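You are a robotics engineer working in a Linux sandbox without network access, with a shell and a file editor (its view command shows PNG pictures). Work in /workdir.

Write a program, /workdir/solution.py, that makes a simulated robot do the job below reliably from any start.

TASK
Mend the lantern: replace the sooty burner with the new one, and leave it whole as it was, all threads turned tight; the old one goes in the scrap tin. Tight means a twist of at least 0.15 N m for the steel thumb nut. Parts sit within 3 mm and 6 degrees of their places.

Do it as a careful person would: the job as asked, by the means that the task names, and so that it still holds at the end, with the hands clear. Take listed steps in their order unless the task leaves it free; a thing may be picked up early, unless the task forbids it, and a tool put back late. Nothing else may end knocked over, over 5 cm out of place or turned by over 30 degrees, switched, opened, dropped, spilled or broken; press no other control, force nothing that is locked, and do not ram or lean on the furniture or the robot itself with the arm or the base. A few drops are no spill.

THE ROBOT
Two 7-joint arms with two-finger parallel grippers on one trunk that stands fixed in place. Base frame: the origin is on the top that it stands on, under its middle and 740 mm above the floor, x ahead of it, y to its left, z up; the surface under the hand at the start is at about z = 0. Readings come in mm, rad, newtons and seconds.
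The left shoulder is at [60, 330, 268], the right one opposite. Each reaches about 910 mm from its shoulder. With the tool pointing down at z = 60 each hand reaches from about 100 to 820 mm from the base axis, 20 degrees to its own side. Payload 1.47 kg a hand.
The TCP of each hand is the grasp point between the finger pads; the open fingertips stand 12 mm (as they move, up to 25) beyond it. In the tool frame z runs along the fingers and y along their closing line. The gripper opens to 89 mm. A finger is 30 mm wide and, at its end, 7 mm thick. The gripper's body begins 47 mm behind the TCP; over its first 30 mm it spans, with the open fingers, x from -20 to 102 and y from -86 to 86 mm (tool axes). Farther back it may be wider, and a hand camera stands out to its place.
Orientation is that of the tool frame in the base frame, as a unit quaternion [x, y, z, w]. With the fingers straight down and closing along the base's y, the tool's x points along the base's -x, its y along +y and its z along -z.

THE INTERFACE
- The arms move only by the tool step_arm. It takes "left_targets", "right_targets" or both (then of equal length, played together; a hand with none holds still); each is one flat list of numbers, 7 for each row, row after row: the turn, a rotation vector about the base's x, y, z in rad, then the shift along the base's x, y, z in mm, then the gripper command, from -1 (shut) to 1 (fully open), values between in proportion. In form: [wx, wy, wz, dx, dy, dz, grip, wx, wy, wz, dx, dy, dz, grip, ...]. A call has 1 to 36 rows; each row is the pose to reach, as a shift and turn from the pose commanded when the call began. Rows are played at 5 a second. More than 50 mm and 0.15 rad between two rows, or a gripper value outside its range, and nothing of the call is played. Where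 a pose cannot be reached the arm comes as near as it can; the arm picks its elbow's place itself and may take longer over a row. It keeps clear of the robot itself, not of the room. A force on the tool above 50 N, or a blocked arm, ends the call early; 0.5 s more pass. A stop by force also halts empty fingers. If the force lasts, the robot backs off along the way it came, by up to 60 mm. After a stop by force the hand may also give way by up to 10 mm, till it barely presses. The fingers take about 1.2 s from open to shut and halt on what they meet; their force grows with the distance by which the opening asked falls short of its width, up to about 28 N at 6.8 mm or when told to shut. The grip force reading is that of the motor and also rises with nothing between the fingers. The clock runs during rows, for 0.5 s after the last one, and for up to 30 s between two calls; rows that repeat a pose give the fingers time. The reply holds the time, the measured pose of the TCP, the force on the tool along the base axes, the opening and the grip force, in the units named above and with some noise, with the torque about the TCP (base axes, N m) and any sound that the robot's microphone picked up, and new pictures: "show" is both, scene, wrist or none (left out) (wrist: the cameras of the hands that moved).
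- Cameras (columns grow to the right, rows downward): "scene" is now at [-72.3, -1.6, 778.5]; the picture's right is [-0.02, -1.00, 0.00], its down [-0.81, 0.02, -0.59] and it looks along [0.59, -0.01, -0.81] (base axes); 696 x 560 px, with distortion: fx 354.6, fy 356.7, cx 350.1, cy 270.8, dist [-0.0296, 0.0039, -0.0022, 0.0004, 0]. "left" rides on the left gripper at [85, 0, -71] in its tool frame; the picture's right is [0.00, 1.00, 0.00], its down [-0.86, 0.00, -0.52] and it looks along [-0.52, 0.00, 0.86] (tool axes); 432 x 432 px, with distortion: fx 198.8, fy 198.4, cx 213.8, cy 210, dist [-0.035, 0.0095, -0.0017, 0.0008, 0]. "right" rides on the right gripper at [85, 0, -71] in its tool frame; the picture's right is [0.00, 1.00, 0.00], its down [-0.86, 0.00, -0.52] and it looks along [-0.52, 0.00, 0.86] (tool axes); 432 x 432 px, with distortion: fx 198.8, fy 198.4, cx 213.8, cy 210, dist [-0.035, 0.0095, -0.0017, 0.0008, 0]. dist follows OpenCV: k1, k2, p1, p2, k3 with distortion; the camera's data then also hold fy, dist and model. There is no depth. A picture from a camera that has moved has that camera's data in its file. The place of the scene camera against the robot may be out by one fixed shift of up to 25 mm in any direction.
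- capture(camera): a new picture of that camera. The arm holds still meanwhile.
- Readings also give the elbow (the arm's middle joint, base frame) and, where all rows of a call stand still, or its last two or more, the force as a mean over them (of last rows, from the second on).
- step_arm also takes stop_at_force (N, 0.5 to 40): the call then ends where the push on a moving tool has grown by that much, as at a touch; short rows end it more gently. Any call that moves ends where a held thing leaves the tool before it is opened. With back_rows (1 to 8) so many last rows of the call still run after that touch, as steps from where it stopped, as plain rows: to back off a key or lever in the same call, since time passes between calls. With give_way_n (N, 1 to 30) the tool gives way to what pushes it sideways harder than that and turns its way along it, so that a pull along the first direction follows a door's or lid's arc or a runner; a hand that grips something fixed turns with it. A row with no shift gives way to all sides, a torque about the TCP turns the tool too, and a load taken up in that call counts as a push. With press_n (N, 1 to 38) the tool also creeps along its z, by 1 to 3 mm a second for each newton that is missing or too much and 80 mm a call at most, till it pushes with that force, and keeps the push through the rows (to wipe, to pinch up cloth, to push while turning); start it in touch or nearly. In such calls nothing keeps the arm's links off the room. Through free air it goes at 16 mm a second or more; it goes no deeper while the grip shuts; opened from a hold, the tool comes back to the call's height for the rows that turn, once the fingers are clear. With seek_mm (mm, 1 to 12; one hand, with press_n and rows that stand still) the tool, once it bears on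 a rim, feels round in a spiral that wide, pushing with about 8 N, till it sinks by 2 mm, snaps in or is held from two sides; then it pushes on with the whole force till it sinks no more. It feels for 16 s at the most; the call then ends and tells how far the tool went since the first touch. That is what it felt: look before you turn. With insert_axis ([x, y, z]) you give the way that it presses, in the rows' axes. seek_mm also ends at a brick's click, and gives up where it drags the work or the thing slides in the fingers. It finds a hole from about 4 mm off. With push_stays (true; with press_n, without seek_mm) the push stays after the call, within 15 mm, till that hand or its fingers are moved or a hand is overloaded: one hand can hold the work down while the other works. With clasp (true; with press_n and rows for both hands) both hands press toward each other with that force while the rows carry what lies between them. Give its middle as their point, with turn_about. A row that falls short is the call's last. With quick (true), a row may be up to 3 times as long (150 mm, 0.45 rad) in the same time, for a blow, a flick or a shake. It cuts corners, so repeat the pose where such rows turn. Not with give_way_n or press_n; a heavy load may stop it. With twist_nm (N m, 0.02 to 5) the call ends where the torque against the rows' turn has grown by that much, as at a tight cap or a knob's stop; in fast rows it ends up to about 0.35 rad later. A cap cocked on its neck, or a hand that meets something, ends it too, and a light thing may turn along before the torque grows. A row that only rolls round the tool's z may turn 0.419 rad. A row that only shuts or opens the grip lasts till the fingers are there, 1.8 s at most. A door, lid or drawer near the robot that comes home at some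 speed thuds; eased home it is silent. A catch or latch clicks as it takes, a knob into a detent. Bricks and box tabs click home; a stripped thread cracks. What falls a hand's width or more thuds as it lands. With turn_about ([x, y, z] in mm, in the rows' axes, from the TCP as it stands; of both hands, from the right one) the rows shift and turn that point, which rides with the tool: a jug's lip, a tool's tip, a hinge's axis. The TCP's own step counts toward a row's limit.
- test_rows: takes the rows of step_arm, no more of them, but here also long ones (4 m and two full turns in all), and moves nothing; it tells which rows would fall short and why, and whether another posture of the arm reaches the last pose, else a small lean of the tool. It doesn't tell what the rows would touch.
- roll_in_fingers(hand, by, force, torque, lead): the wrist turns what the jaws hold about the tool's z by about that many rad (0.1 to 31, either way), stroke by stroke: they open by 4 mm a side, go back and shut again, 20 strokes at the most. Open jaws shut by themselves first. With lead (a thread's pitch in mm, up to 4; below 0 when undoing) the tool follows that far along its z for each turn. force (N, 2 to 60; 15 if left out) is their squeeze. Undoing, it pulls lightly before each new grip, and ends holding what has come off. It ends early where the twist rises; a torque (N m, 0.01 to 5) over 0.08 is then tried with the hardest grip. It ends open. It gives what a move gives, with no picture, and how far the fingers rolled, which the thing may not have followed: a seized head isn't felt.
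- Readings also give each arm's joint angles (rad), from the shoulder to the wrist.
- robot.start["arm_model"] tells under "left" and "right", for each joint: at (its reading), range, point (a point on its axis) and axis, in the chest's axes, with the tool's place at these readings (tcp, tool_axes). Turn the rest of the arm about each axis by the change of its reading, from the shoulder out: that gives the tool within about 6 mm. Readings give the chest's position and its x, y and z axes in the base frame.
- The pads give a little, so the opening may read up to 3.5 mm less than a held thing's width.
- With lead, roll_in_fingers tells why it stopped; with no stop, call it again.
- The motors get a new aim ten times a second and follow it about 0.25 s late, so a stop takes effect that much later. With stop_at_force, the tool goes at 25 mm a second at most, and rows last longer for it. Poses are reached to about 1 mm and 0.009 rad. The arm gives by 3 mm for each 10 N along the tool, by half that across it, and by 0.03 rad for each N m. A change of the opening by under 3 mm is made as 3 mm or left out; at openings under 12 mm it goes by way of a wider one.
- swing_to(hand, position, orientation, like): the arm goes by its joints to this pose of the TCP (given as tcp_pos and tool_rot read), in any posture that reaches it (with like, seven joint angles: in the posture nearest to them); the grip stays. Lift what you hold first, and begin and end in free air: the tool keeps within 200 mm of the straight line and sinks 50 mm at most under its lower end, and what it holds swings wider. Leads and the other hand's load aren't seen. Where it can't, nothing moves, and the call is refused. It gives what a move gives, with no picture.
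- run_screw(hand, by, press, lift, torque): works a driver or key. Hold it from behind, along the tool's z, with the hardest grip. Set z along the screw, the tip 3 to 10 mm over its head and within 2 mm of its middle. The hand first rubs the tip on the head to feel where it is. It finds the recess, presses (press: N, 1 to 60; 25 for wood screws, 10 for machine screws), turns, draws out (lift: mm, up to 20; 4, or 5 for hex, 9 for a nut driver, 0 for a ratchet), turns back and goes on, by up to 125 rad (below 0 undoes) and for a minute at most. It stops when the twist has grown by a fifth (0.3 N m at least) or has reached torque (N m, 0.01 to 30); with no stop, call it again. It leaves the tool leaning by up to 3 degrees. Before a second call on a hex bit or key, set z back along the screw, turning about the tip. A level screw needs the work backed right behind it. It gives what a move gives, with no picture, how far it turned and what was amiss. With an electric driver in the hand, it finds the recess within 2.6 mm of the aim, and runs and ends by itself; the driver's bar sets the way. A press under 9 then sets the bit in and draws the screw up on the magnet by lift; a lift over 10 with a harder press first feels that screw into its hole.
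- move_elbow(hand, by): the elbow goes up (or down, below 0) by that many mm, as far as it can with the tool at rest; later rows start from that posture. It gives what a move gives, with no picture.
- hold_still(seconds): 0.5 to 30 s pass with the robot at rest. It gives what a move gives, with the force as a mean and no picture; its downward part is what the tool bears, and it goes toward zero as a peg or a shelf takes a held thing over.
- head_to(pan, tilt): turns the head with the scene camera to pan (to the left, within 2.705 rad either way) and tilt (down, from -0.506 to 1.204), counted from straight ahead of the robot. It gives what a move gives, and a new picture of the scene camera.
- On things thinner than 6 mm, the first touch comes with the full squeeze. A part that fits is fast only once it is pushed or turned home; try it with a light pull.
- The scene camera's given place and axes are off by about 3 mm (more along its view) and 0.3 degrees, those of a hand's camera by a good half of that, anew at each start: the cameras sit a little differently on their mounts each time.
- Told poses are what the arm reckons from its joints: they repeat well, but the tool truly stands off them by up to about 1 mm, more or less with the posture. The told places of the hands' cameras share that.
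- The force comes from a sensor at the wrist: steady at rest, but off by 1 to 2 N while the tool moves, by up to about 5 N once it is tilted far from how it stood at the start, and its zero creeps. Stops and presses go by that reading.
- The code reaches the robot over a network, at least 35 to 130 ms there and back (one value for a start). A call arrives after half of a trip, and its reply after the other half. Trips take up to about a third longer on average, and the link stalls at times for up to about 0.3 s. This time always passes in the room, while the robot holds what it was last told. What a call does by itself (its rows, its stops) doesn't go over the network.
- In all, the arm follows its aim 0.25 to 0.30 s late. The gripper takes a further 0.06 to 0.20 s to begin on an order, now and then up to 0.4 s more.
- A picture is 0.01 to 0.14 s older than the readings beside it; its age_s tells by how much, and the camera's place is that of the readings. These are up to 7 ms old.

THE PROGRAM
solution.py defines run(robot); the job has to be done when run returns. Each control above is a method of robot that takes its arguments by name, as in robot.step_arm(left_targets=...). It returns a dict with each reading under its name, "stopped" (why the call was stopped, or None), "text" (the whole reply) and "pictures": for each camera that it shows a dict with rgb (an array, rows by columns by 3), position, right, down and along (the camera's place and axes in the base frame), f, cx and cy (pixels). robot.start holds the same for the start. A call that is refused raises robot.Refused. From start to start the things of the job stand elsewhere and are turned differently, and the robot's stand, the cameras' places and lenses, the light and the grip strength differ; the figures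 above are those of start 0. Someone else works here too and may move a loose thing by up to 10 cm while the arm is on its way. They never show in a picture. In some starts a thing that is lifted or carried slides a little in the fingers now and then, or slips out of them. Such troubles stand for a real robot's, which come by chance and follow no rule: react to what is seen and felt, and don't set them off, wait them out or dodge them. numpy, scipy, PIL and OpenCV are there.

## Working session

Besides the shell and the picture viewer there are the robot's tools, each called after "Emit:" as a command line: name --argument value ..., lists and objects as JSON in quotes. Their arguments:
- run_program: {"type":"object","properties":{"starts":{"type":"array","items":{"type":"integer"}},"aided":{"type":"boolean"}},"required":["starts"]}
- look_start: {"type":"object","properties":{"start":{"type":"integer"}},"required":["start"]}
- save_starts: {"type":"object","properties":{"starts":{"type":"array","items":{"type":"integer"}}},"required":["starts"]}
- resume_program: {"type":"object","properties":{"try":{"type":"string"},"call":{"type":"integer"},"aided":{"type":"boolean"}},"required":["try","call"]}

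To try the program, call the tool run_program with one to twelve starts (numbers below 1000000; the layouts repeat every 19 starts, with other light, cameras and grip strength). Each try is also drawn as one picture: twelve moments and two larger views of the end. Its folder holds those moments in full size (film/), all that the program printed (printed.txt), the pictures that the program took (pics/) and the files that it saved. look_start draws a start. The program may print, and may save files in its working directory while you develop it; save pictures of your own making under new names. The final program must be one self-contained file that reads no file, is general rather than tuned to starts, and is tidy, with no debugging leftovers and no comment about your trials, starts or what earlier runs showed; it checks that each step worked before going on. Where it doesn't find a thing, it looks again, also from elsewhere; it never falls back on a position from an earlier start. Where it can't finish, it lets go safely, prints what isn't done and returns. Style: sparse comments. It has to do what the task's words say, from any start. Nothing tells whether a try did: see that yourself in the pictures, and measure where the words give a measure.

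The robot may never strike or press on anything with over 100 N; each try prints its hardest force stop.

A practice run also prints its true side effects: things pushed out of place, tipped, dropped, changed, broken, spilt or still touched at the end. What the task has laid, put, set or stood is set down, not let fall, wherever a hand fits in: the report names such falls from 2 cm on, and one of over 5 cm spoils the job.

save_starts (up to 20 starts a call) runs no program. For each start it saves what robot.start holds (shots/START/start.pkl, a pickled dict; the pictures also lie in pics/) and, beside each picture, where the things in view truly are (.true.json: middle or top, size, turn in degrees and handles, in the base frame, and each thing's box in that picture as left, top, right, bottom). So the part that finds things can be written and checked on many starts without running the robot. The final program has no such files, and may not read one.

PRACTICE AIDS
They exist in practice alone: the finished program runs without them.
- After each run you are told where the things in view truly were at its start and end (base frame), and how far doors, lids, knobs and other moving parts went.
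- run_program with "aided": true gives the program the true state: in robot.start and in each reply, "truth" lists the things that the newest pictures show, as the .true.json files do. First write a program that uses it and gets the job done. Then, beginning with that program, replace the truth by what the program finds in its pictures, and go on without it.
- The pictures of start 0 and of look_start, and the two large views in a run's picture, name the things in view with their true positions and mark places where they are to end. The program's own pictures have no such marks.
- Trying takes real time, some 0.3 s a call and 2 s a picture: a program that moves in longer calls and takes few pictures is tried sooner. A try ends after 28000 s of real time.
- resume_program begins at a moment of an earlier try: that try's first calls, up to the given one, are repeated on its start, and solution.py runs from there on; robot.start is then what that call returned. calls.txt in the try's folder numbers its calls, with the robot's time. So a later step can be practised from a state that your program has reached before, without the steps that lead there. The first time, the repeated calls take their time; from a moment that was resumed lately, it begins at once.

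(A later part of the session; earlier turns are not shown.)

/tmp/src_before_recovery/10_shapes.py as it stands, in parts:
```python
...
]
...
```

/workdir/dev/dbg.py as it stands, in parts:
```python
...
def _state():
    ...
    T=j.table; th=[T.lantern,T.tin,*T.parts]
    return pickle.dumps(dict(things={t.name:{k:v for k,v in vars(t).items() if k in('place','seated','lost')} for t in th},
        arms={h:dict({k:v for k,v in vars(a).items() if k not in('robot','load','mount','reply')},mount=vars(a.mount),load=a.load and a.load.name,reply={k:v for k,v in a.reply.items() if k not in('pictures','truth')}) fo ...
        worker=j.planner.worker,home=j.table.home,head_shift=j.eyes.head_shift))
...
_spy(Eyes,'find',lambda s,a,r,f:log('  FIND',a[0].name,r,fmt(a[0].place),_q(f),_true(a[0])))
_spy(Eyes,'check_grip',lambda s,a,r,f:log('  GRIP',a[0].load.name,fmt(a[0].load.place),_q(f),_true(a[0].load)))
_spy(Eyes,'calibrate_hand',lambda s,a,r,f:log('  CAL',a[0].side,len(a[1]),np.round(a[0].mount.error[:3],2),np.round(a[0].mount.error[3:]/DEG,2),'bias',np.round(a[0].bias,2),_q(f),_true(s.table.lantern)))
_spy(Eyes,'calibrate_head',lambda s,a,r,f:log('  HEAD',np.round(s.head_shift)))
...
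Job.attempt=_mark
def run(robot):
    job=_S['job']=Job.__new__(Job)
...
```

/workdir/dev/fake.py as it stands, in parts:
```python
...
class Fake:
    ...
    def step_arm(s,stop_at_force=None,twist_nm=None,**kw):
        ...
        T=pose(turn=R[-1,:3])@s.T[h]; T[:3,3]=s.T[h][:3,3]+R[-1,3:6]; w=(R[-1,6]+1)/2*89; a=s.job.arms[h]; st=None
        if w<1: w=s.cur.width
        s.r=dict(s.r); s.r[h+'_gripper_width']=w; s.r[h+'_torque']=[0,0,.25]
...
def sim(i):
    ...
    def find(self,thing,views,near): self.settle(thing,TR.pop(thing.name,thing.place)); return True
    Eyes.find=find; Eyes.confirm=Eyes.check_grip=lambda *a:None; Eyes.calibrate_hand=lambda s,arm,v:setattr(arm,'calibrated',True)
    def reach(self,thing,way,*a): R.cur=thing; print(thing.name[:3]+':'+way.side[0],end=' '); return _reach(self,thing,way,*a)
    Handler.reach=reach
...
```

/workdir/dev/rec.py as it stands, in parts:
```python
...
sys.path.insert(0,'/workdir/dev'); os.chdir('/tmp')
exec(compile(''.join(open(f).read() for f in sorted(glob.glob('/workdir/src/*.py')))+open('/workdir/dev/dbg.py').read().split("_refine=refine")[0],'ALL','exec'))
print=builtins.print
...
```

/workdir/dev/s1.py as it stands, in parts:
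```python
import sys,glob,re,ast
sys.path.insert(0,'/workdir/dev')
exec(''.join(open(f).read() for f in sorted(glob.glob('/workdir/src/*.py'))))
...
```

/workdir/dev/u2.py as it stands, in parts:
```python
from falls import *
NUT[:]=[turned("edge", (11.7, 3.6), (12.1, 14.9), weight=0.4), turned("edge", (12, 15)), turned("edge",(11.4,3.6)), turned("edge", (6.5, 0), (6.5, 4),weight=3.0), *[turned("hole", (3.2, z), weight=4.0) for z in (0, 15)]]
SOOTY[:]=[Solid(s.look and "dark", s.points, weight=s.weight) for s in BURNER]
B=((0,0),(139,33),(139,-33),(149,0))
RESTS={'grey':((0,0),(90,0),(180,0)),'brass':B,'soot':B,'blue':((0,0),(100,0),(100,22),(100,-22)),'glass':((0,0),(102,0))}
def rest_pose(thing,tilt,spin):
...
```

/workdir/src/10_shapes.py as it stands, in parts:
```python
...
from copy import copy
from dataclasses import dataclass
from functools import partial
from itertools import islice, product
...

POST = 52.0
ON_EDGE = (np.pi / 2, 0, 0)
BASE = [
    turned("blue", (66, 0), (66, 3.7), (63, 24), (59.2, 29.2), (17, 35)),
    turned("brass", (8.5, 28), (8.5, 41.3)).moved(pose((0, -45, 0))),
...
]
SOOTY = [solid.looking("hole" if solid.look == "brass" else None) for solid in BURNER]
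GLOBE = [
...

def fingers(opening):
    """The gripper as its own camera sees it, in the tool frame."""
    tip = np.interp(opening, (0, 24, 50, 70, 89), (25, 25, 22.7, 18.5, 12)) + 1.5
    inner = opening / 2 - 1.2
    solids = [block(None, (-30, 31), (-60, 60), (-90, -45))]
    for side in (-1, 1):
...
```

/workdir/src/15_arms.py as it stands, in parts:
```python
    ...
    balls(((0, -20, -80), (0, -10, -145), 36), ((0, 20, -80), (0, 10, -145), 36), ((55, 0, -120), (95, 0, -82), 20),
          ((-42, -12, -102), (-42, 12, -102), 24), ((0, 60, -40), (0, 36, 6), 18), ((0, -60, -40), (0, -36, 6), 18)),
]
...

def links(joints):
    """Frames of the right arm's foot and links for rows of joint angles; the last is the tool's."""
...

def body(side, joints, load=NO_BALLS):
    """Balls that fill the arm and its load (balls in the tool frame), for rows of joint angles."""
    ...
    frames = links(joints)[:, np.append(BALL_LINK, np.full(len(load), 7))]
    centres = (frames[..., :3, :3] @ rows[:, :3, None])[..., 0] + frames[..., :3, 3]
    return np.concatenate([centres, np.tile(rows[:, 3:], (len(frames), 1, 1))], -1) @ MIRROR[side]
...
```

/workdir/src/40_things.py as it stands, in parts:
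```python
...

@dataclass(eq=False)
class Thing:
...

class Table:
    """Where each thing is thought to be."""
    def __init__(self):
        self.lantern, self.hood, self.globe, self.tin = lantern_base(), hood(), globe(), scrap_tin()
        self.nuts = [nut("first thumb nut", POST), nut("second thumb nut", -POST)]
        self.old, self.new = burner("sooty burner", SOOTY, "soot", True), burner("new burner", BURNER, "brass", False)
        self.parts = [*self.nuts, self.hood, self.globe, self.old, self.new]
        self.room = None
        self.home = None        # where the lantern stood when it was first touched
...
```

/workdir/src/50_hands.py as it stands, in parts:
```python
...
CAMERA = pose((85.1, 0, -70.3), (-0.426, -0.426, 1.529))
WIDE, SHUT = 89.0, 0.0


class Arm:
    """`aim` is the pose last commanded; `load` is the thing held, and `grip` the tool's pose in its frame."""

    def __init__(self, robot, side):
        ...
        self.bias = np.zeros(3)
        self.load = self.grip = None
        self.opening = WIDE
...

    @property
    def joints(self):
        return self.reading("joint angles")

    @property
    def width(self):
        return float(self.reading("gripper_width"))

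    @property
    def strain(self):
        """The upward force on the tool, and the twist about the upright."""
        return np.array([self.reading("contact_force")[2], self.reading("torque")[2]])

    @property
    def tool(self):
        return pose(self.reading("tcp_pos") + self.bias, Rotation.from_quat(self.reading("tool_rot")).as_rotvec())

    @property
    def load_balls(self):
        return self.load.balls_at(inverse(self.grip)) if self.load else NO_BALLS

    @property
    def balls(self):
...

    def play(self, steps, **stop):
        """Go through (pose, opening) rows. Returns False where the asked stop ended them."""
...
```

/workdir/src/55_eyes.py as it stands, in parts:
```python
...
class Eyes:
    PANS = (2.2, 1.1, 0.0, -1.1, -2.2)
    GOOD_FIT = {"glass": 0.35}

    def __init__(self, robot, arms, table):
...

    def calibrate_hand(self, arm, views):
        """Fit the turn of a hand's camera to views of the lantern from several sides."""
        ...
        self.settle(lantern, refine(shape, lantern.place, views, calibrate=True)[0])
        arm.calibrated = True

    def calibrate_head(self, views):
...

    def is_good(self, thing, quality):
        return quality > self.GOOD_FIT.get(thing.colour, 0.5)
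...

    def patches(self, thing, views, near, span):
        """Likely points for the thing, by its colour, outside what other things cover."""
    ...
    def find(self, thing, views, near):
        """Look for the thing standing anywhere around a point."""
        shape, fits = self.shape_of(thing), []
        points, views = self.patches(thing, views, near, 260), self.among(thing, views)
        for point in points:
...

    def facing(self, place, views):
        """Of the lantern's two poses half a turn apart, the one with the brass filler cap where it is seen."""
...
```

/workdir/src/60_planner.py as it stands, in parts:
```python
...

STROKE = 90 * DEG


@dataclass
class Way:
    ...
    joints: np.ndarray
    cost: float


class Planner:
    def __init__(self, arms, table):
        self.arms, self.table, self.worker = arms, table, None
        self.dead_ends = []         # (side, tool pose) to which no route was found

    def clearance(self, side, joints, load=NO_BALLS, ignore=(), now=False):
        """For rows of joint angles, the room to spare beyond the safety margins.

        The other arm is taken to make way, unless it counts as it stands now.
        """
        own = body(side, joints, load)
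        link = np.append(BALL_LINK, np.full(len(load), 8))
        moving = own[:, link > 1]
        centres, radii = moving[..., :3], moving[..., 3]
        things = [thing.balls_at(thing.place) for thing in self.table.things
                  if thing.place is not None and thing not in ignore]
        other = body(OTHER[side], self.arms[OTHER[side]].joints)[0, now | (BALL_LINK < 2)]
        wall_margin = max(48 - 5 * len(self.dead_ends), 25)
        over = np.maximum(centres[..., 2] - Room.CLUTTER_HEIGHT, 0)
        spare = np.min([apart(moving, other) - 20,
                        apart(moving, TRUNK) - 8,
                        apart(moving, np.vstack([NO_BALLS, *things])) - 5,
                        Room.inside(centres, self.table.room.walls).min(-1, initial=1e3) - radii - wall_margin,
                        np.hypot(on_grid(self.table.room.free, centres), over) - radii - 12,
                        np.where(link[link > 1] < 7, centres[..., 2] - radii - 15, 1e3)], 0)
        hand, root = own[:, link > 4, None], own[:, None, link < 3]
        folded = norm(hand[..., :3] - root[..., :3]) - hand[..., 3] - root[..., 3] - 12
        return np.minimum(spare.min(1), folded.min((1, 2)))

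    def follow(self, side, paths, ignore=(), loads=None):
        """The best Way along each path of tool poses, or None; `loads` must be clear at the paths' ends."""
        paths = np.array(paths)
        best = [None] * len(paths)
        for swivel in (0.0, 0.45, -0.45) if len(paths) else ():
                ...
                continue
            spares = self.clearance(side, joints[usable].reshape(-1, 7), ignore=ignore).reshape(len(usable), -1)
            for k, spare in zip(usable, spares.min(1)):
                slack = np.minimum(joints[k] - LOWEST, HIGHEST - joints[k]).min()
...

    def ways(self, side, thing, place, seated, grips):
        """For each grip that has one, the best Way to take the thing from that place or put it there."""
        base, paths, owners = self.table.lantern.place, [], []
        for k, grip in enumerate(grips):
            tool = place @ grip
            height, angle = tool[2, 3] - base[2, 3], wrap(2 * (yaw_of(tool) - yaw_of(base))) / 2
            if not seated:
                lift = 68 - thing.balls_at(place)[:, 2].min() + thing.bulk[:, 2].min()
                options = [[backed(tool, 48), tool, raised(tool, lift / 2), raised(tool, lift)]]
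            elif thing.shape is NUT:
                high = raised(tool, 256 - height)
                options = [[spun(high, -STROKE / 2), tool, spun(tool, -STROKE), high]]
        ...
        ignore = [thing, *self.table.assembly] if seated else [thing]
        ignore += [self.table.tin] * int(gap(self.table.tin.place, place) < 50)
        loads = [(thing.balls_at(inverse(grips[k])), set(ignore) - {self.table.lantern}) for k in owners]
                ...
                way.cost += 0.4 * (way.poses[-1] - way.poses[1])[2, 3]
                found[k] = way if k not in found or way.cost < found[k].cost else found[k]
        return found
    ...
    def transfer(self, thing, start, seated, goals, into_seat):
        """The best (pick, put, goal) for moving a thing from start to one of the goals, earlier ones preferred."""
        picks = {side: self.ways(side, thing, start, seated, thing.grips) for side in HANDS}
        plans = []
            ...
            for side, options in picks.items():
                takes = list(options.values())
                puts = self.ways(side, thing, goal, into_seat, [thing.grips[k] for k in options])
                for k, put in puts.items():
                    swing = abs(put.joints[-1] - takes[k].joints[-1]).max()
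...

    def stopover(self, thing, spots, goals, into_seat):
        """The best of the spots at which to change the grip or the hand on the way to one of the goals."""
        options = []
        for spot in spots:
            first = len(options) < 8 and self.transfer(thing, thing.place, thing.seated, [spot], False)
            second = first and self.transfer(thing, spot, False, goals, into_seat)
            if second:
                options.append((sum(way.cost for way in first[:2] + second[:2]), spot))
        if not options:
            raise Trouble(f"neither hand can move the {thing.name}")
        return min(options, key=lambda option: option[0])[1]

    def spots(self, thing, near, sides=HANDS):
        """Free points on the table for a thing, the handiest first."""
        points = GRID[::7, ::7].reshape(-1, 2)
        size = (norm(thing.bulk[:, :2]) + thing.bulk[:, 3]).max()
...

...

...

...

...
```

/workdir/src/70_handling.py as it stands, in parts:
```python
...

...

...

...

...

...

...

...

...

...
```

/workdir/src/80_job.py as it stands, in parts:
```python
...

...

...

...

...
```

View /tmp/oo.png

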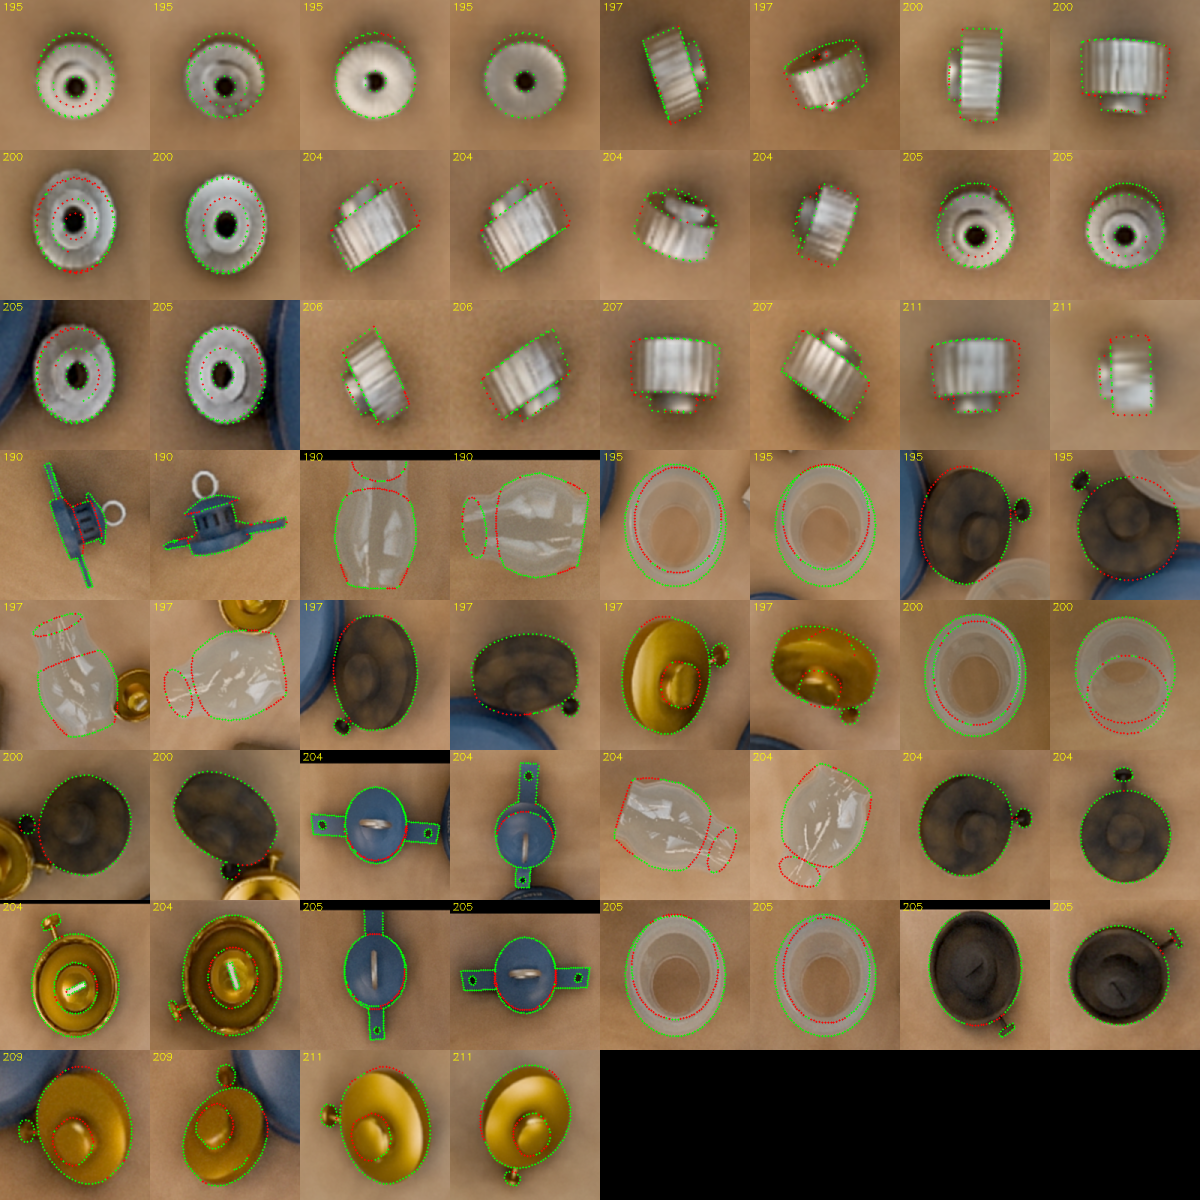

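```bash
cd /workdir/dev && cat > /tmp/e.py <<'E'
import sys; sys.path.insert(0,'/workdir/dev')
from ed import *
sub('10','from dataclasses import dataclass\n','from dataclasses import dataclass, replace\n')
sub('10','''    turned("edge", (12, 15)),
    turned("edge", (6.5, 0), (6.5, 4)),
''','''    turned("edge", (12, 15)),
    turned("edge", (11.4, 3.6)),
    turned("edge", (6.2, 0.2), (6.2, 4), weight=3.0),
''')
sub('10','''SOOTY = [solid.looking("hole" if solid.look == "brass" else None) for solid in BURNER]''','''SOOTY = [Solid(solid.look and "dark", solid.points, weight=solid.weight) for solid in BURNER]''')
sub('10','''def fingers(opening):
    """The gripper as its own camera sees it, in the tool frame."""
    tip = np.interp(opening, (0, 24, 50, 70, 89), (25, 25, 22.7, 18.5, 12)) + 1.5
    inner = opening / 2 - 1.2
''','''def fingertip(opening):
    """How far the fingers reach beyond the TCP."""
    return np.interp(opening, (0, 24, 50, 70, 89), (25, 25, 22.7, 18.5, 12))


def fingers(opening):
    """The gripper as its own camera sees it, in the tool frame."""
    tip, inner = fingertip(opening) + 1.5, opening / 2 - 1.2
''')
sub('10','POST = 52.0\n','''POST = 52.0
THREAD = 5.8                # from where a nut rides on the top of its thread down to its seat
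WIDE, SHUT = 89.0, 0.0
''')
sub('50','WIDE, SHUT = 89.0, 0.0\n','')
sub('70','THREAD = 5.8                # from where a nut rides on the top of its thread down to its seat\n','')
sub('15','''((-42, -12, -102), (-42, 12, -102), 24), ((0, 60, -40), (0, 36, 6), 18), ((0, -60, -40), (0, -36, 6), 18)),''','''((-42, -12, -102), (-42, 12, -102), 24)),''')
sub('15','''def links(joints):''','''def finger_balls(opening):
    tip, half = fingertip(opening), opening / 2
    return balls(*[capsule for side in (-1, 1) for capsule in (
        ((-8, side * (half + 2), tip - 6), (8, side * (half + 2), tip - 6), 8),
        ((-6, side * (half + 6), tip - 22), (6, side * (half + 6), tip - 22), 12),
        ((0, side * (half + 12), tip - 42), (0, side * (half / 2 + 40), -42), 19))])


def links(joints):''')
span('15','def body(','    centres = ','''def body(side, joints, ends=finger_balls(WIDE)):
    """Balls that fill the arm, for rows of joint angles; `ends` are those of its fingers and load."""
    rows = np.vstack([*LINK_BALLS, ends @ MIRROR[side]])
    frames = links(joints)[:, np.append(BALL_LINK, np.full(len(ends), 7))]
''')

span('40','@dataclass(eq=False)','class Table','''LEANS = np.array([-40, -30, -20, 0, 20, 30, 40, 50, 60]) * DEG


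@dataclass
class Hold:
    grips: list                 # tool poses in the thing's frame
    width: float                # between the pads
    opening: float              # of the fingers on their way to it


@dataclass(eq=False)
class Thing:
    name: str
    shape: list
    bulk: np.ndarray            # balls that enclose it
    colour: str
    radius: float
    hold: Hold = None
    waist: tuple = ()           # the height at which it is taken when it lies awkwardly, and its width there
    rests: tuple = ()           # the tilts and spins, in degrees, at which it can lie on the table
    seat: np.ndarray = None     # its pose on the lantern's base
    depth: float = 0.0          # how far it sinks into its seat
    play: float = 0.0           # how far off it may be and still go in
    yaws: tuple = (0, 90)       # angles in degrees from the line of the posts at which the hand fits there
    round: bool = False
    seated: bool = False
    fast: bool = False          # it is known to be home in its seat, and tight if it is a nut
    lost: bool = False          # it has to be looked for near its place
    toppled: bool = False       # it is not known to be upright
    place: np.ndarray = None

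    def balls_at(self, T):
        return np.c_[apply(T, self.bulk[:, :3]), self.bulk[:, 3]]

    def wrapped(self, margin):
        """A screen that covers the thing with a margin."""
        points = self.bulk[:, None, :3] + (self.bulk[:, None, 3:] + margin) * SPHERE[::3]
        return [Solid(None, points.reshape(-1, 3), hides=False)], self.place

    def grounded(self, T):
        """The pose raised or lowered until the thing touches the table."""
        return raised(T, -min(apply(T, solid.points)[:, 2].min() for solid in self.shape))

    def drop(self):
        self.seated, self.fast, self.lost, self.toppled = False, False, True, True

    def waist_hold(self):
        """Level pinches across the waist as the thing lies, at each lean at which the fingers clear the table."""
        (height, width), axis = self.waist, self.place[:3, 2]
        middle, grips = apply(self.place, height * UP), []
        for turn, lean in product(np.arange(0, 360, 30 if abs(axis[2]) > 0.94 else 180) * DEG, LEANS):
            overlap = min((middle[2] - 1.5 - 15 * abs(np.sin(lean))) / np.cos(lean), 12)
            tool = downward(*middle, np.arctan2(axis[1], axis[0]) + turn, lean)
            grip = inverse(self.place) @ backed(tool, fingertip(width) - overlap)
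            if overlap > -2.5 and (self.round or abs(grip[1, 1]) < 0.75):
                grips.append(grip)
        return Hold(grips, width, width + 11)


def from_above(height, step):
    return [downward(0, 0, height, angle * DEG) for angle in range(0, 360, step)]


def lantern_base():
    bulk = balls(*[((*(38 * c), 16), (*(38 * c), 16), 29) for c in circle(12)],
                 *[((x, 0, 45), (x, 0, 160), 12) for x in (POST, -POST)])
    by_the_cap = [backed(downward(0, 0, 180, yaw * DEG, lean * DEG), 14)
                  for yaw in range(15, 360, 30) for lean in (0, 13, -13, 24, -24)]
    return Thing("lantern", BASE, bulk, "blue", 66, Hold(by_the_cap, 51.5, 61))


def thumb_nut(name, x):
    return Thing(name, NUT, balls(((0, 0, 8), (0, 0, 8), 14)), "grey", 12, Hold(from_above(30, 45), 22.5, 32),
                 waist=(9.3, 22.5), rests=((0, 0), (90, 0), (180, 0)),
                 seat=standing(x, 0, 156), depth=5.2, play=0.8, round=True)


def hood():
    bulk = balls(((0, 0, 18), (0, 0, 26), 33), ((0, 0, 56), (0, 0, 56), 13), ((-54, 0, 10), (54, 0, 10), 12))
    return Thing("hood", HOOD + HOLES, bulk, "blue", 32, Hold(from_above(72, 180), 4, 20),
                 waist=(36.5, 51.5), rests=((0, 0), (100, 0), (100, 22), (100, -22)),
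                 seat=standing(0, 0, 144), depth=16.7, play=1.1)


def globe():
    bulk = balls(((0, 0, 45), (0, 0, 28), 39), ((0, 0, 82), (0, 0, 82), 31))
    return Thing("globe", GLOBE, bulk, "glass", 38, Hold(from_above(106, 30), 50.2, 64),
                 waist=(92, 50), rests=((0, 0), (102, 0)),
                 seat=standing(0, 0, 50), depth=6.7, play=1.8, yaws=(0, 40), round=True)


def burner(name, shape, colour):
    bulk = balls(((0, 0, 16), (0, 0, 16), 31), ((0, -36, 12), (0, -36, 12), 9))
    return Thing(name, shape, bulk, colour, 29, Hold(from_above(49, 18), 27.7, 38),
                 waist=(15, 57), rests=((0, 0), (139, 33), (139, -33), (149, 0)),
                 seat=standing(0, 0, 36), depth=9.7, play=0.9, yaws=(26, 44.5))


def scrap_tin():
    return Thing("scrap tin", TIN, balls(*[((-38, y, 10), (38, y, 10), 31) for y in (-28, 28)]), "grey", 52)


''')
sub('40','''        self.nuts = [nut("first thumb nut", POST), nut("second thumb nut", -POST)]
        self.old, self.new = burner("sooty burner", SOOTY, "soot", True), burner("new burner", BURNER, "brass", False)
        self.parts = [*self.nuts, self.hood, self.globe, self.old, self.new]
''','''        self.nuts = [thumb_nut("first thumb nut", POST), thumb_nut("second thumb nut", -POST)]
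        self.old, self.new = burner("sooty burner", SOOTY, "soot"), burner("new burner", BURNER, "brass")
        self.parts = [*self.nuts, self.hood, self.globe, self.old, self.new]
        for part in self.parts:
            part.seated = part.fast = part is not self.new
''')

# hands
sub('50','''`load` is the thing held, and `grip` the tool's pose in its frame."""''','''`load` is the thing held, by `hold`, with the tool at `grip`."""''')
sub('50','self.load = self.grip = None','self.load = self.hold = self.grip = None')
span('50','''    @property
    def load_balls''','    def play(','''    @property
    def ends(self):
        load = self.load.balls_at(inverse(self.grip)) if self.load else NO_BALLS
        return np.vstack([finger_balls(self.width), load])

    @property
    def balls(self):
        return body(self.side, self.joints, self.ends)[0]

    def call(self, control, aim, **arguments):
        self.reply = control(**arguments)
        stopped = self.reply["stopped"] or ""
        self.aim = self.tool if stopped else aim
        if self.load:
            self.load.place = self.tool @ inverse(self.grip)
            if self.width < 0.4 * self.hold.width or "left the tool" in stopped:
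                thing, self.load = self.load, None
                thing.drop()
                raise Trouble(f"the {thing.name} slipped out of the fingers")
        return stopped

''')

# eyes
sub('55','''    GOOD_FIT = {"glass": 0.35}
''','')
span('55','    def is_good(','    def patches(','''    @staticmethod
    def is_good(thing, quality):
        return quality > (0.35 if thing.shape is GLOBE else 0.42 if thing.toppled else 0.5)

    def settle(self, thing, place):
        thing.lost, thing.toppled = False, tilt_of(place) > 15 * DEG
        if thing is self.table.lantern:
            self.table.set_lantern(place)
        # The hood looks the same from both sides: of its two poses, the one nearer to the last is taken.
        if thing is self.table.hood and place[:3, 0] @ thing.place[:3, 0] < 0:
            place = place @ standing(0, 0, 0, np.pi)
        thing.place = place

    def fit(self, thing, place, views):
        shift, turn = (1, 0.02) if thing.seated else (50, 0.04)
        level = pose(place[:3, 3])
        shape = placed(self.shape_of(thing, firm=True), inverse(level) @ place)
        found, quality = refine(shape, level, views, (shift, shift, 0, 0, 0, turn * (thing.toppled or not thing.round)))
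        return found @ inverse(level) @ place, quality

    def confirm(self, thing, views):
        """Fit the thing close to where it is thought to be; if it isn't there, it counts as lost."""
        place, views = thing.place, self.among(thing, views)
        if not thing.seated:
            plain = not thing.round and not any(arm.load for arm in self.arms.values())
            yaws = np.arange(-15, 16, 3) * DEG if plain else (0,)
            place = search(self.shape_of(thing), place, views, 7.5, 1.5, yaws)[0]
        place, quality = self.fit(thing, place, views)
        if self.is_good(thing, quality):
            self.settle(thing, place)
        elif not thing.seated:
            thing.lost = True
            self.find(thing, views, thing.place[:2, 3])
            raise Trouble(f"the {thing.name} is not where it was")

''')
sub('55','''        shape, fits = self.shape_of(thing), []
''','''        if thing.toppled:
            return False
        shape, fits = self.shape_of(thing), []
''')
sub('55','''    def facing(self''','''    def find_fallen(self, thing, views):
        """Tell from close views which way up the thing lies: the way whose outline explains the most edges."""
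        views, step, fits = self.among(thing, views), thing.radius / 12 + 0.5, []
        for tilt, spin in thing.rests:
            rest = pose(turn=(tilt * DEG, 0, 0)) @ standing(0, 0, 0, spin * DEG) @ pose(-thing.bulk[0, :3])
            rest, plain = thing.grounded(rest), thing.round and tilt % 180 == 0
            shape, rocking = placed(thing.shape, rest), 0.04 * bool(tilt)
            for yaws in [(0,)] if plain else np.arange(0, 360, 7.5).reshape(4, -1) * DEG:
                place = search(shape, standing(*thing.place[:2, 3]), views, 8 * step, step, yaws)[0]
                place, quality = refine(shape, place, views, (9, 9, 10 * rocking, rocking, rocking, 0 if plain else 0.2))
                seen = sum(Outline(shape, place, view).weights.sum() for view in views)
                fits.append(((quality - 0.3) * seen, quality, place @ rest))
        _, quality, place = max(fits, key=lambda fit: fit[0])
        if self.is_good(thing, quality):
            self.settle(thing, place)
        return not thing.lost

    def find_seated(self, thing, views):
        """Look whether a dropped part has fallen into its seat, or onto the rim of it."""
        seat = raised(self.table.lantern.place @ thing.seat, THREAD * (thing.shape is NUT))
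        views, yaws = self.among(thing, views), (0,) if thing.round else np.arange(0, 360, 4) * DEG
        places = [search(thing.shape, raised(seat, rise), views, span, 1.5, yaws)[0]
                  for rise, span in ((0, 1.5), (thing.depth, thing.radius / 5))]
        place, quality = max((self.fit(thing, place, views) for place in places), key=lambda fit: fit[1])
        thing.seated = self.is_good(thing, 0.8 * quality)
        if thing.seated:
            self.settle(thing, place)
        return thing.seated

    def facing(self''')

# planner
sub('60','''STROKE = 90 * DEG
''','''STROKE = 90 * DEG
LIFT = 36                   # of a part over the table
''')
sub('60','''    cost: float

''','''    cost: float
    hold: Hold = None

''')
span('60','        self.dead_ends = []','        paths = np.array(paths)','''        self.dead_ends = []         # (side, tool pose) to which no route was found
        self.taken = []             # points on the table at which a part could not be set down

    def clearance(self, side, joints, ends=finger_balls(WIDE), ignore=(), now=False):
        """For rows of joint angles, the room to spare beyond the safety margins.

        The other arm is taken to make way, unless it counts as it stands now.
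        """
        own = body(side, joints, ends)
        link = np.append(BALL_LINK, np.full(len(ends), 8))
        moving, is_end, is_arm = own[:, link > 1], link[link > 1] == 8, link[link > 1] < 7
        centres, radii = moving[..., :3], moving[..., 3]
        things = [thing.balls_at(thing.place) for thing in self.table.things
                  if thing not in ignore and not (thing.lost and thing.place[2, 3] > 5)]
        other = body(OTHER[side], self.arms[OTHER[side]].joints)[0, :None if now else sum(BALL_LINK < 2)]
        wall_margin = max(48 - 5 * len(self.dead_ends), 25)
        over = np.maximum(centres[..., 2] - Room.CLUTTER_HEIGHT, 0)
        spare = np.min([apart(moving, other) - 20,
                        apart(moving, TRUNK) - 8,
                        apart(moving, np.vstack([NO_BALLS, *things])) - np.where(is_end & (not now), -3, 5),
                        Room.inside(centres, self.table.room.walls).min(-1, initial=1e3) - radii - wall_margin,
                        np.hypot(on_grid(self.table.room.free, centres), over) - radii - 12,
                        np.where(is_end, 1e3, centres[..., 2] - radii - np.where(is_arm, 15, 3))], 0)
        hand, root = own[:, link > 4, None], own[:, None, link < 3]
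        folded = norm(hand[..., :3] - root[..., :3]) - hand[..., 3] - root[..., 3] - 12
        return np.minimum(spare.min(1), folded.min((1, 2)))

    def follow(self, side, paths, opening=WIDE, ignore=(), loads=None):
        """The best Way along each path of tool poses, or None; `loads` must be clear at the paths' ends."""
''')
sub('60','''            spares = self.clearance(side, joints[usable].reshape(-1, 7), ignore=ignore).reshape(len(usable), -1)
            for k, spare in zip(usable, spares.min(1)):''','''            spares = self.clearance(side, joints[usable].reshape(-1, 7), finger_balls(opening), ignore)
            for k, spare in zip(usable, spares.reshape(len(usable), -1).min(1)):''')
sub('60','def ways(self, side, thing, place, seated, grips):','def ways(self, side, thing, place, seated, hold):')
sub('60','for k, grip in enumerate(grips):','for k, grip in enumerate(hold.grips):')
sub('60','''                lift = 68 - thing.balls_at(place)[:, 2].min() + thing.bulk[:, 2].min()
                options = [[backed(tool, 48), tool, raised(tool, lift / 2), raised(tool, lift)]]
''','''                options = [[backed(tool, 48), tool, raised(tool, lift / 2), raised(tool, lift)]
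                           for lift in (LIFT, LIFT + 32)[in_tin:]]
''')
sub('60','''        base, paths, owners = self.table.lantern.place, [], []
''','''        base, paths, owners = self.table.lantern.place, [], []
        in_tin = int(gap(self.table.tin.place, place) < 50)
''')
span('60','        ignore += [self.table.tin] * int(','                found[k] = way if','''        ignore += [self.table.tin] * in_tin
        loads = [(thing.balls_at(inverse(hold.grips[k])), set(ignore) - {self.table.lantern}) for k in owners]
        found = {}
        for k, way in zip(owners, self.follow(side, paths, hold.opening, ignore, loads)):
            if way:
                way.cost += 0.4 * (way.poses[-1] - way.poses[1])[2, 3]
                way.hold = replace(hold, grips=[hold.grips[k]])
''')
sub('60','''self.ways(side, thing, start, seated, thing.grips) for side in HANDS}''','''self.ways(side, thing, start, seated, thing.hold) for side in HANDS}''')
sub('60','''                takes = list(options.values())
                puts = self.ways(side, thing, goal, into_seat, [thing.grips[k] for k in options])
                for k, put in puts.items():''','''                takes = list(options.values())
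                hold = replace(thing.hold, grips=[take.hold.grips[0] for take in takes])
                for k, put in self.ways(side, thing, goal, into_seat, hold).items():''')
span('60','    def stopover(','    def spots(','''    def stopover(self, thing, spots, goals, into_seat):
        """The best transfer to one of the spots, there to change the grip or the hand on the way to a goal."""
        options = []
        for spot in spots:
            first = len(options) < 8 and self.transfer(thing, thing.place, thing.seated, [spot], False)
            second = first and self.transfer(thing, spot, False, goals, into_seat)
            if second:
                options.append((sum(way.cost for way in first[:2] + second[:2]), first))
        return min(options, key=lambda option: option[0])[1] if options else None

    def rescue(self, thing):
        """The best (pick, put, goal) that brings an awkward thing to a free spot, if possible nearer to upright."""
        tilt, options = tilt_of(thing.place), []
        for side in HANDS:
            for pick, lean in product(self.ways(side, thing, thing.place, False, thing.waist_hold()).values(), LEANS):
                left = tilt_of(downward(0, 0, 0, 0, lean) @ inverse(pick.hold.grips[0]))
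                if abs(tilt - left) < 5 * DEG or tilt - left > 75 * DEG or left < 5 * DEG:
                    strain = 2 * left - tilt_of(pick.poses[1]) + abs(lean) / 2
                    options.append((strain / DEG + 0.5 * (pick.cost + self.effort(pick)), pick, lean))
        for _, pick, lean in sorted(options, key=lambda option: option[0]):
            grip, plans = pick.hold.grips[0], []
            corners = [(x, 0, fingertip(pick.hold.width)) for x in (-15, 15)]
            points = self.spots(thing, (thing.place + self.table.lantern.place)[:3, 3] / 2, [pick.side], 150)
            for point, yaw in product(points[norm(points - thing.place[:2, 3]) > 50][:6], np.arange(8) * np.pi / 4):
                goal = downward(0, 0, 0, yaw, lean) @ inverse(grip)
                goal = thing.grounded(pose((*(point - goal[:2, 3]), 0)) @ goal)
                goal = raised(goal, max(-apply(goal @ grip, corners)[:, 2].min(), 0))
                plans += [(put.cost + 4 * abs(put.joints[-1] - pick.joints[-1]).sum(), (pick, put, goal))
                          for put in self.ways(pick.side, thing, goal, False, pick.hold).values()]
            if plans:
                return min(plans, key=lambda plan: plan[0])[1]
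        return None

''')
sub('60','''    def spots(self, thing, near, sides=HANDS):''','''    def spots(self, thing, near, sides=HANDS, elbow_room=85):''')
sub('60','4 * np.maximum(85 + size - spare, 0) + 2 * np.maximum(170 - edge, 0)\n                + 3 * strain)','4 * np.maximum(elbow_room + size - spare, 0)\n                + 2 * np.maximum(170 - edge, 0) + 3 * strain)')
sub('60','''        for foot in FOOT.values():
            spare = np.minimum(spare, norm(points - foot) - 110)
''','''        for point, radius in [*product(FOOT.values(), [110]), *product(self.taken, [40])]:
            spare = np.minimum(spare, norm(points - point) - radius)
''')
sub('60','(arm.load_balls, [arm.load], True)','(arm.ends, [arm.load], True)')
sub('60','''        ends = np.array([start, goal])
        needed = min(self.clearance(side, ends, *others).min() - 2, 8)
        floor = min(np.subtract(*body(side, ends, arm.load_balls)''','''        both = np.array([start, goal])
        needed = min(self.clearance(side, both, *others).min() - 2, 8)
        floor = min(np.subtract(*body(side, both, arm.ends)''')
sub('60','body(side, line, arm.load_balls)','body(side, line, arm.ends)')
sub('60','product(tools, ends):','product(tools, both):')
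sub('60','room = apart(body(side, joints)[:, BALL_LINK > 1], busy).min(1)','room = apart(body(side, joints)[:, sum(BALL_LINK < 2):], busy).min(1)')
span('60','        tools = [[downward(*(point[:2] - back * out)','    def awkwardness','''        ways = []
        for side, back in product(HANDS, (20, 100)):
            tools = [[downward(*(point[:2] - back * out), height, np.arctan2(out[1], out[0]))] for out in circle(12)]
            ways += [(way.cost + self.effort(way) + back / 5, way) for way in self.follow(side, tools) if way]
        return [way for _, way in sorted(ways, key=lambda option: option[0])]

''')
sub('60','part.place, True, part.grips)','part.place, True, part.hold)')
sub('60','for grip in self.table.lantern.grips]','for grip in hold.grips]')
sub('60','start, whole = self.table.lantern.place, self.table.assembly','start, hold, whole = self.table.lantern.place, self.table.lantern.hold, self.table.assembly')
sub('60','self.follow(side, paths, whole) if way]','self.follow(side, paths, hold.opening, whole) if way]')
sub('60','''            way.cost += lift + 0.6 * (np.pi - tilt_of(way.poses[1])) / DEG
''','''            way.cost += lift + 0.6 * (np.pi - tilt_of(way.poses[1])) / DEG
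            way.hold = hold
''')

# handling
sub('70','''            clear = backed(arm.aim, max((first - arm.aim)[2, 3], 0))
            if gap(clear, arm.aim) > 25:
                arm.glide(backed(arm.aim, 20), 4 if arm.load else 7)
''','''            rise = max((first - arm.aim)[2, 3], 0)
            clear = raised(arm.aim, rise) if arm.load else backed(arm.aim, -rise / arm.aim[2, 2])
            if gap(clear, arm.aim) > 25:
                arm.glide(between(arm.aim, clear, 20 / gap(clear, arm.aim)), 4 if arm.load else 7)
''')
span('70','    def likely_points(','    def reach(','''    def views_around(self, point, height, count=3, sides=HANDS):
        return [view for _, view in islice(self.views_of(point, height, sides), count)]

    def likely_points(self, thing):
        last = thing.place[:2, 3]
        yield last
        self.clear_the_view()
        yield from self.eyes.patches(thing, self.eyes.head_views(), (150, 0), 1000)
        yield from (point for point in last + 280 * circle(6) if on_grid(self.table.room.margin, point) > 0)

    def is_back_in_seat(self, part):
        lantern = self.table.lantern
        *aside, above = (part.place - lantern.place @ part.seat)[:3, 3]
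        if norm(aside) > 60 or above < -5:
            return False
        views = self.views_around((lantern.place @ part.seat)[:2, 3], 262)
        self.eyes.confirm(lantern, views)
        return self.eyes.find_seated(part, views)

    def locate(self, thing):
        if thing.toppled and self.is_back_in_seat(thing):
            return
        tried = []
        for point in self.likely_points(thing):
            views = []
            for _, view in islice(self.views_of(point, 290), 3):
                views.append(view)
                if self.eyes.find(thing, views, point):
                    return
            for patch in self.eyes.patches(thing, views, point, 450)[:2] if views and thing.rests else ():
                if all(norm(patch - other) > 30 for other in tried):
                    tried.append(patch)
                    thing.place = standing(*patch, 0, yaw_of(thing.place))
                    close = self.views_around(patch, thing.bulk[:, 2:].sum(1).max() + 45, 4)
                    if self.eyes.find_fallen(thing, close or views):
                        return
        raise Trouble(f"the {thing.name} is not to be found")

    def calibrate(self, arm):
        views = self.views_around(self.table.lantern.place[:2, 3], 262, 3, [arm.side])
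        if views:
            self.eyes.confirm(self.table.lantern, views)
            self.eyes.calibrate_hand(views)
        arm.calibrated = True

    # -- taking and putting

''')
sub('55','def calibrate_hand(self, arm, views):','def calibrate_hand(self, views):')
sub('55','''        arm.calibrated = True
''','')
sub('70','''        arm.set_opening(thing.opening)
        self.look(arm, thing)''','''        arm.set_opening(way.hold.opening)
        self.look(arm, thing)''')
sub('70','''        self.close_in = arm, thing.opening, poses
        arm.glide(poses[0])''','''        self.close_in = arm, way.hold.opening, poses
        arm.glide(poses[0])''')
span('70','''    @staticmethod
    def pinch''','    def insert(','''    @staticmethod
    def pinch(arm, thing, hold):
        arm.set_opening(SHUT)
        if not -min(4, hold.width / 2) < arm.width - hold.width < 4:
            if thing.rests and not thing.fast:
                thing.drop()
            thing.lost = not thing.seated
            raise Trouble(f"the fingers did not close on the {thing.name}")

    def take(self, thing, way, later):
        arm, _ = self.reach(thing, way, later)
        if thing.seated and thing.shape is NUT:
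            # A nut that has merely fallen onto its thread locks when it is turned back.
            if not thing.fast:
                self.screw_on(arm, thing)
            self.unscrew(arm, thing)
        self.lift(arm, thing, way.hold)

    def lift(self, arm, thing, hold):
        self.pinch(arm, thing, hold)
        arm.load, arm.hold, arm.grip = thing, hold, inverse(thing.place) @ arm.tool
        thing.seated = thing.fast = False
        arm.ease(raised(arm.aim, max(thing.depth + 4, 8)), 2)
        self.back_off()

    def put(self, way, goal, holder):
        """Set the load down on the table, or into the holder: the lantern or the tin."""
        expected = holder.place if holder else np.eye(4)
        arm = self.go(way, -1)
        thing = arm.load
        self.look(arm, holder)
        shift = holder.place @ inverse(expected) if holder else np.eye(4)
        goal, poses = shift @ goal, shift @ way.poses
        self.close_in = arm, way.hold.opening, poses
        for above in poses[:1:-1]:
            if above[2, 3] - poses[1][2, 3] > LIFT + 5:
                arm.glide(above @ inverse(poses[1]) @ goal @ arm.grip, 15)
        if holder is self.table.lantern:
            goal = raised(goal, THREAD * (thing.shape is NUT))
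            self.insert(arm, inverse(holder.place) @ goal)
        else:
            self.lower(arm, goal)
        thing.place = standing(*thing.place[:2, 3], goal[2, 3], yaw_of(thing.place))
        arm.load, thing.seated = None, holder is self.table.lantern
        if thing.seated and thing.shape is NUT:
            self.screw_on(arm, thing)
        thing.fast, thing.lost = thing.seated, thing.toppled
        self.back_off()
        if thing.lost:
            self.locate(thing)
        else:
            self.look(arm, thing)

    def lower(self, arm, goal):
        if not arm.glide(raised(goal @ arm.grip, 8), 5, stop_at_force=4) and gap(arm.load.place, goal) > 14:
            self.planner.taken.append(goal[:2, 3])
            raise Trouble(f"the {arm.load.name} met something")
        if arm.glide(raised(goal @ arm.grip, -8), 1.5, stop_at_force=2):
            raise Trouble(f"the {arm.load.name} found nothing to stand on")

    def let_go(self, arm):
        """Lower the load onto whatever is under it."""
        thing, above = arm.load, arm.aim
        arm.glide(raised(above, -above[2, 3]), 5, stop_at_force=2)
        arm.load = None
        thing.drop()
        arm.set_opening(arm.hold.opening)
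        arm.glide(raised(above, 20), 7)

''')
sub('70','self.pinch(arm, lantern)','self.pinch(arm, lantern, way.hold)')
sub('70','lantern.width - 5','way.hold.width - 5')
sub('70','''        self.pinch(arm, nut)
''','''        self.pinch(arm, nut, nut.hold)
''')
sub('70','''            rise = min(nut.place[2, 3] - nut.seat[2, 3] + LEAD, THREAD)
''','''            nut.fast, rise = False, min(nut.place[2, 3] - nut.seat[2, 3] + LEAD, THREAD)
''')
sub('70','''                nut.place = raised(nut.place, nut.seat[2, 3] - nut.place[2, 3])
                return
        raise Trouble(f"the {nut.name} does not come tight")
''','''                nut.fast = rise < 2
                break
        if not nut.fast:
            self.unscrew(arm, nut)
            self.lift(arm, nut, nut.hold)
            raise Trouble(f"the {nut.name} did not come tight on the hood")
        nut.place = raised(nut.place, nut.seat[2, 3] - nut.place[2, 3])

    def fasten(self, nut):
        """Screw on a nut that is on its stud already."""
        ways = [way for side in HANDS for way in self.planner.ways(side, nut, nut.place, True, nut.hold).values()]
        if not ways:
            raise Trouble(f"neither hand can get at the {nut.name}")
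        arm, _ = self.reach(nut, min(ways, key=lambda way: way.cost + self.planner.effort(way)))
        self.screw_on(arm, nut)
        self.back_off()
''')

# job
span('80','    def move(','    def take_off','''    def detour(self, part, goals, into_seat):
        """A move after which the part is easier to bring to one of the goals, or None."""
        plan = not part.toppled and self.planner.stopover(part, self.spots(part), goals, into_seat)
        return plan or not part.seated and self.planner.rescue(part)

    def move(self, part, goals, holder=None):
        """Bring the part to one of the goals, by way of the table where one grip won't do."""
        into_seat = holder is self.table.lantern
        for _ in range(8):
            direct = not part.toppled and self.planner.transfer(part, part.place, part.seated, goals(), into_seat)
            plan = direct or self.detour(part, goals(), into_seat)
            if not plan:
                break
            pick, put, goal = plan
            if (part.seated or direct and into_seat) and not self.arms[pick.side].calibrated:
                self.handler.calibrate(self.arms[pick.side])
                continue
            self.handler.take(part, pick, put.joints)
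            self.handler.put(put, goal, holder if direct else None)
            if direct:
                return
        raise Trouble(f"neither hand can move the {part.name}")

''')
sub('80','''        if old.seated or gap(old.place, tin.place) > 25:''','''        if old.seated or (abs(apply(inverse(tin.place) @ old.place, old.bulk[0, :3])[:2]) > (38, 28)).any():''')
sub('80','''        if not part.seated:
            self.move(part, lambda: [spun''','''        if part.seated and not part.fast and part.shape is NUT:
            self.handler.fasten(part)
        if not part.fast:
            self.move(part, lambda: [spun''')
span('80','    def recover(','def run(','''    def set_down(self):
        self.handler.back_off()
        for arm in self.arms.values():
            for spot in self.spots(arm.load, [arm.side]) if arm.load else ():
                ways = self.planner.ways(arm.side, arm.load, spot, False, replace(arm.hold, grips=[arm.grip]))
                if ways:
                    self.handler.put(ways[0], spot, None)
                    break
        self.let_go()

    def let_go(self):
        for arm in self.arms.values():
            if arm.load:
                self.handler.let_go(arm)

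    def recover(self):
        """Get the hand clear, find what is lost and set down what is held."""
        self.handler.back_off()
        for step in (self.find_lost, self.set_down, self.find_lost):
            step()

    def find_lost(self):
        for thing in self.table.things:
            if thing.lost:
                self.handler.locate(thing)

    def succeeds(self, name, *steps):
        try:
            for step in steps:
                step()
        except (Trouble, self.robot.Refused) as trouble:
            print(f"While trying to {name}: {trouble}")
            return False
        return True

    def attempt(self, name, step):
        return self.succeeds(name, step) or any(self.succeeds(name, self.recover, step) for _ in range(self.RETRIES))

    def work(self):
        steps = self.steps()
        while steps and self.attempt(*steps[0]):
            del steps[0]
        if steps:
            for step in (self.set_down, self.let_go, self.handler.clear_the_view):
                self.succeeds("let go safely", step)
            print("Not done:", "; ".join(name for name, _ in steps))
        else:
            print("The lantern is mended.")


''')
sub('80','    ATTEMPTS = 6\n','    RETRIES = 6\n')
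sub('80','        self.table = Table()\n','        self.robot, self.table = robot, Table()\n')
E
python /tmp/e.py && python - <<'E'
import re
f='/workdir/dev/dbg.py'; s=open(f).read()
s=s.replace("('place','seated','lost')","('place','seated','lost','fast','toppled','seat')")
s=s.replace("if k not in('robot','load','mount','reply')","if k not in('robot','load','mount','reply','hold')")
s=s.replace("log('  CAL',a[0].side,len(a[1]),np.round(a[0].mount.error[:3],2),np.round(a[0].mount.error[3:]/DEG,2),'bias',np.round(a[0].bias,2),","log('  CAL',len(a[0]),np.round(a[0][0].mount.error[:3],2),np.round(a[0][0].mount.error[3:]/DEG,2),")
s=s.replace("_spy(Eyes,'check_grip'","""_spy(Eyes,'find_fallen',lambda s,a,r,f:log('  FALLEN',a[0].name,r,fmt(a[0].place),len(a[1]),[round(float(x[1]),2) for x in f],_true(a[0])))
_spy(Eyes,'find_seated',lambda s,a,r,f:log('  INSEAT',a[0].name,r,fmt(a[0].place),_q(f),_true(a[0])))
_spy(Planner,'rescue',lambda s,a,r,f:log('  RESCUE',a[0].name,fmt(a[0].place),r and (r[0].side,fmt(r[0].poses[1]),fmt(r[1].poses[1]),fmt(r[2]),np.round(r[1].joints[1],2).tolist())))
_spy(Eyes,'check_grip'""")
open(f,'w').write(s)
f='/workdir/dev/fake.py'; s=open(f).read()
s=s.replace("w=s.cur.width","w=s.way.hold.width").replace("R.cur=thing;","R.cur=thing; R.way=way;").replace("Eyes.calibrate_hand=lambda s,arm,v:setattr(arm,'calibrated',True)","Eyes.calibrate_hand=lambda *a:None")
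open(f,'w').write(s)
E
(timeout 560 python fake.py 0 1 2 3 4 5 6 7 8 > /tmp/f1.txt 2>&1 & timeout 560 python fake.py 9 10 11 12 13 14 15 16 17 18 > /tmp/f2.txt 2>&1; wait); cat /tmp/f1.txt /tmp/f2.txt
```

```text
0 fir:l sec:l hoo:l glo:l soo:l new:l glo:l hoo:l fir:l sec:l The lantern is mended.
    calls 416 pics 43 t 693 cpu 26 [-12.   4. -11.]
1 fir:r sec:r hoo:r glo:r soo:l new:r glo:r hoo:r fir:r sec:r The lantern is mended.
    calls 435 pics 46 t 726 cpu 17 [ -6.  -9. -10.]
2 lan:r fir:l sec:l hoo:l glo:l soo:l new:l glo:l hoo:l fir:l sec:l lan:l The lantern is mended.
    calls 437 pics 47 t 720 cpu 23 [ -8.   5. -11.]
3 lan:l fir:l sec:l hoo:l glo:l soo:l new:l glo:l hoo:l fir:l sec:l lan:l The lantern is mended.
    calls 452 pics 47 t 764 cpu 25 [0. 0. 0.]
4 lan:r fir:r sec:r hoo:r glo:r soo:r new:r glo:r hoo:r fir:r sec:r lan:r The lantern is mended.
    calls 448 pics 47 t 741 cpu 24 [-8.  4.  0.]
5 lan:r fir:r sec:r hoo:r glo:r soo:r new:r glo:r hoo:r fir:r sec:r lan:r The lantern is mended.
    calls 444 pics 47 t 733 cpu 18 [-8. -0.  1.]
6 lan:r fir:r sec:r hoo:r glo:r soo:r new:r glo:r hoo:r fir:r sec:r lan:r The lantern is mended.
    calls 456 pics 47 t 759 cpu 24 [-8. -6. -5.]
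7 lan:r fir:r sec:r hoo:r glo:r soo:r new:r glo:r hoo:r fir:r sec:r lan:r The lantern is mended.
    calls 442 pics 47 t 729 cpu 19 [-9.  4. -8.]
8 lan:l fir:l sec:l hoo:l glo:l soo:l soo:r new:r new:l glo:l hoo:l fir:l sec:l lan:l The lantern is mended.
    calls 499 pics 53 t 834 cpu 65 [ 9. 17.  0.]
9 lan:r fir:l sec:l hoo:l glo:l soo:l new:l glo:l hoo:l fir:l sec:l lan:l The lantern is mended.
    calls 441 pics 47 t 743 cpu 25 [-6.  1. -3.]
10 fir:r sec:r hoo:r glo:r soo:r new:r glo:r hoo:r fir:r sec:r The lantern is mended.
    calls 412 pics 43 t 685 cpu 19 [  5.  -1. -14.]
11 fir:r sec:r hoo:r glo:r soo:r new:r glo:r hoo:r fir:r sec:r The lantern is mended.
    calls 432 pics 43 t 725 cpu 25 [-19.   3.   5.]
12 fir:r sec:r hoo:r glo:r soo:r soo:l new:r glo:r hoo:r fir:r sec:r The lantern is mended.
    calls 449 pics 46 t 749 cpu 24 [  3.  -1. -16.]
13 lan:r fir:l sec:l hoo:l glo:l soo:l new:l glo:l hoo:l fir:l sec:l lan:l The lantern is mended.
    calls 447 pics 47 t 746 cpu 22 [-1.  3. -1.]
14 lan:l fir:l sec:l hoo:l glo:l soo:l new:l glo:l hoo:l fir:l sec:l lan:l The lantern is mended.
    calls 442 pics 47 t 729 cpu 25 [-16.   7. -14.]
15 fir:r sec:l hoo:r glo:r soo:r new:r glo:r hoo:r fir:r sec:l The lantern is mended.
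    calls 432 pics 46 t 720 cpu 14 [ -2.   4. -12.]
16 fir:l sec:l hoo:l glo:l soo:l new:l glo:l hoo:l fir:l sec:l The lantern is mended.
    calls 417 pics 43 t 695 cpu 22 [-12.  -5. -12.]
17 fir:r sec:r hoo:r glo:r soo:r new:r glo:r hoo:r fir:r sec:r The lantern is mended.
    calls 413 pics 43 t 687 cpu 14 [-13.   1. -13.]
18 lan:r fir:r sec:r hoo:r glo:r soo:r new:r glo:r hoo:r fir:r sec:r lan:r The lantern is mended.
    calls 446 pics 47 t 738 cpu 22 [-10.   6.  -5.]
```

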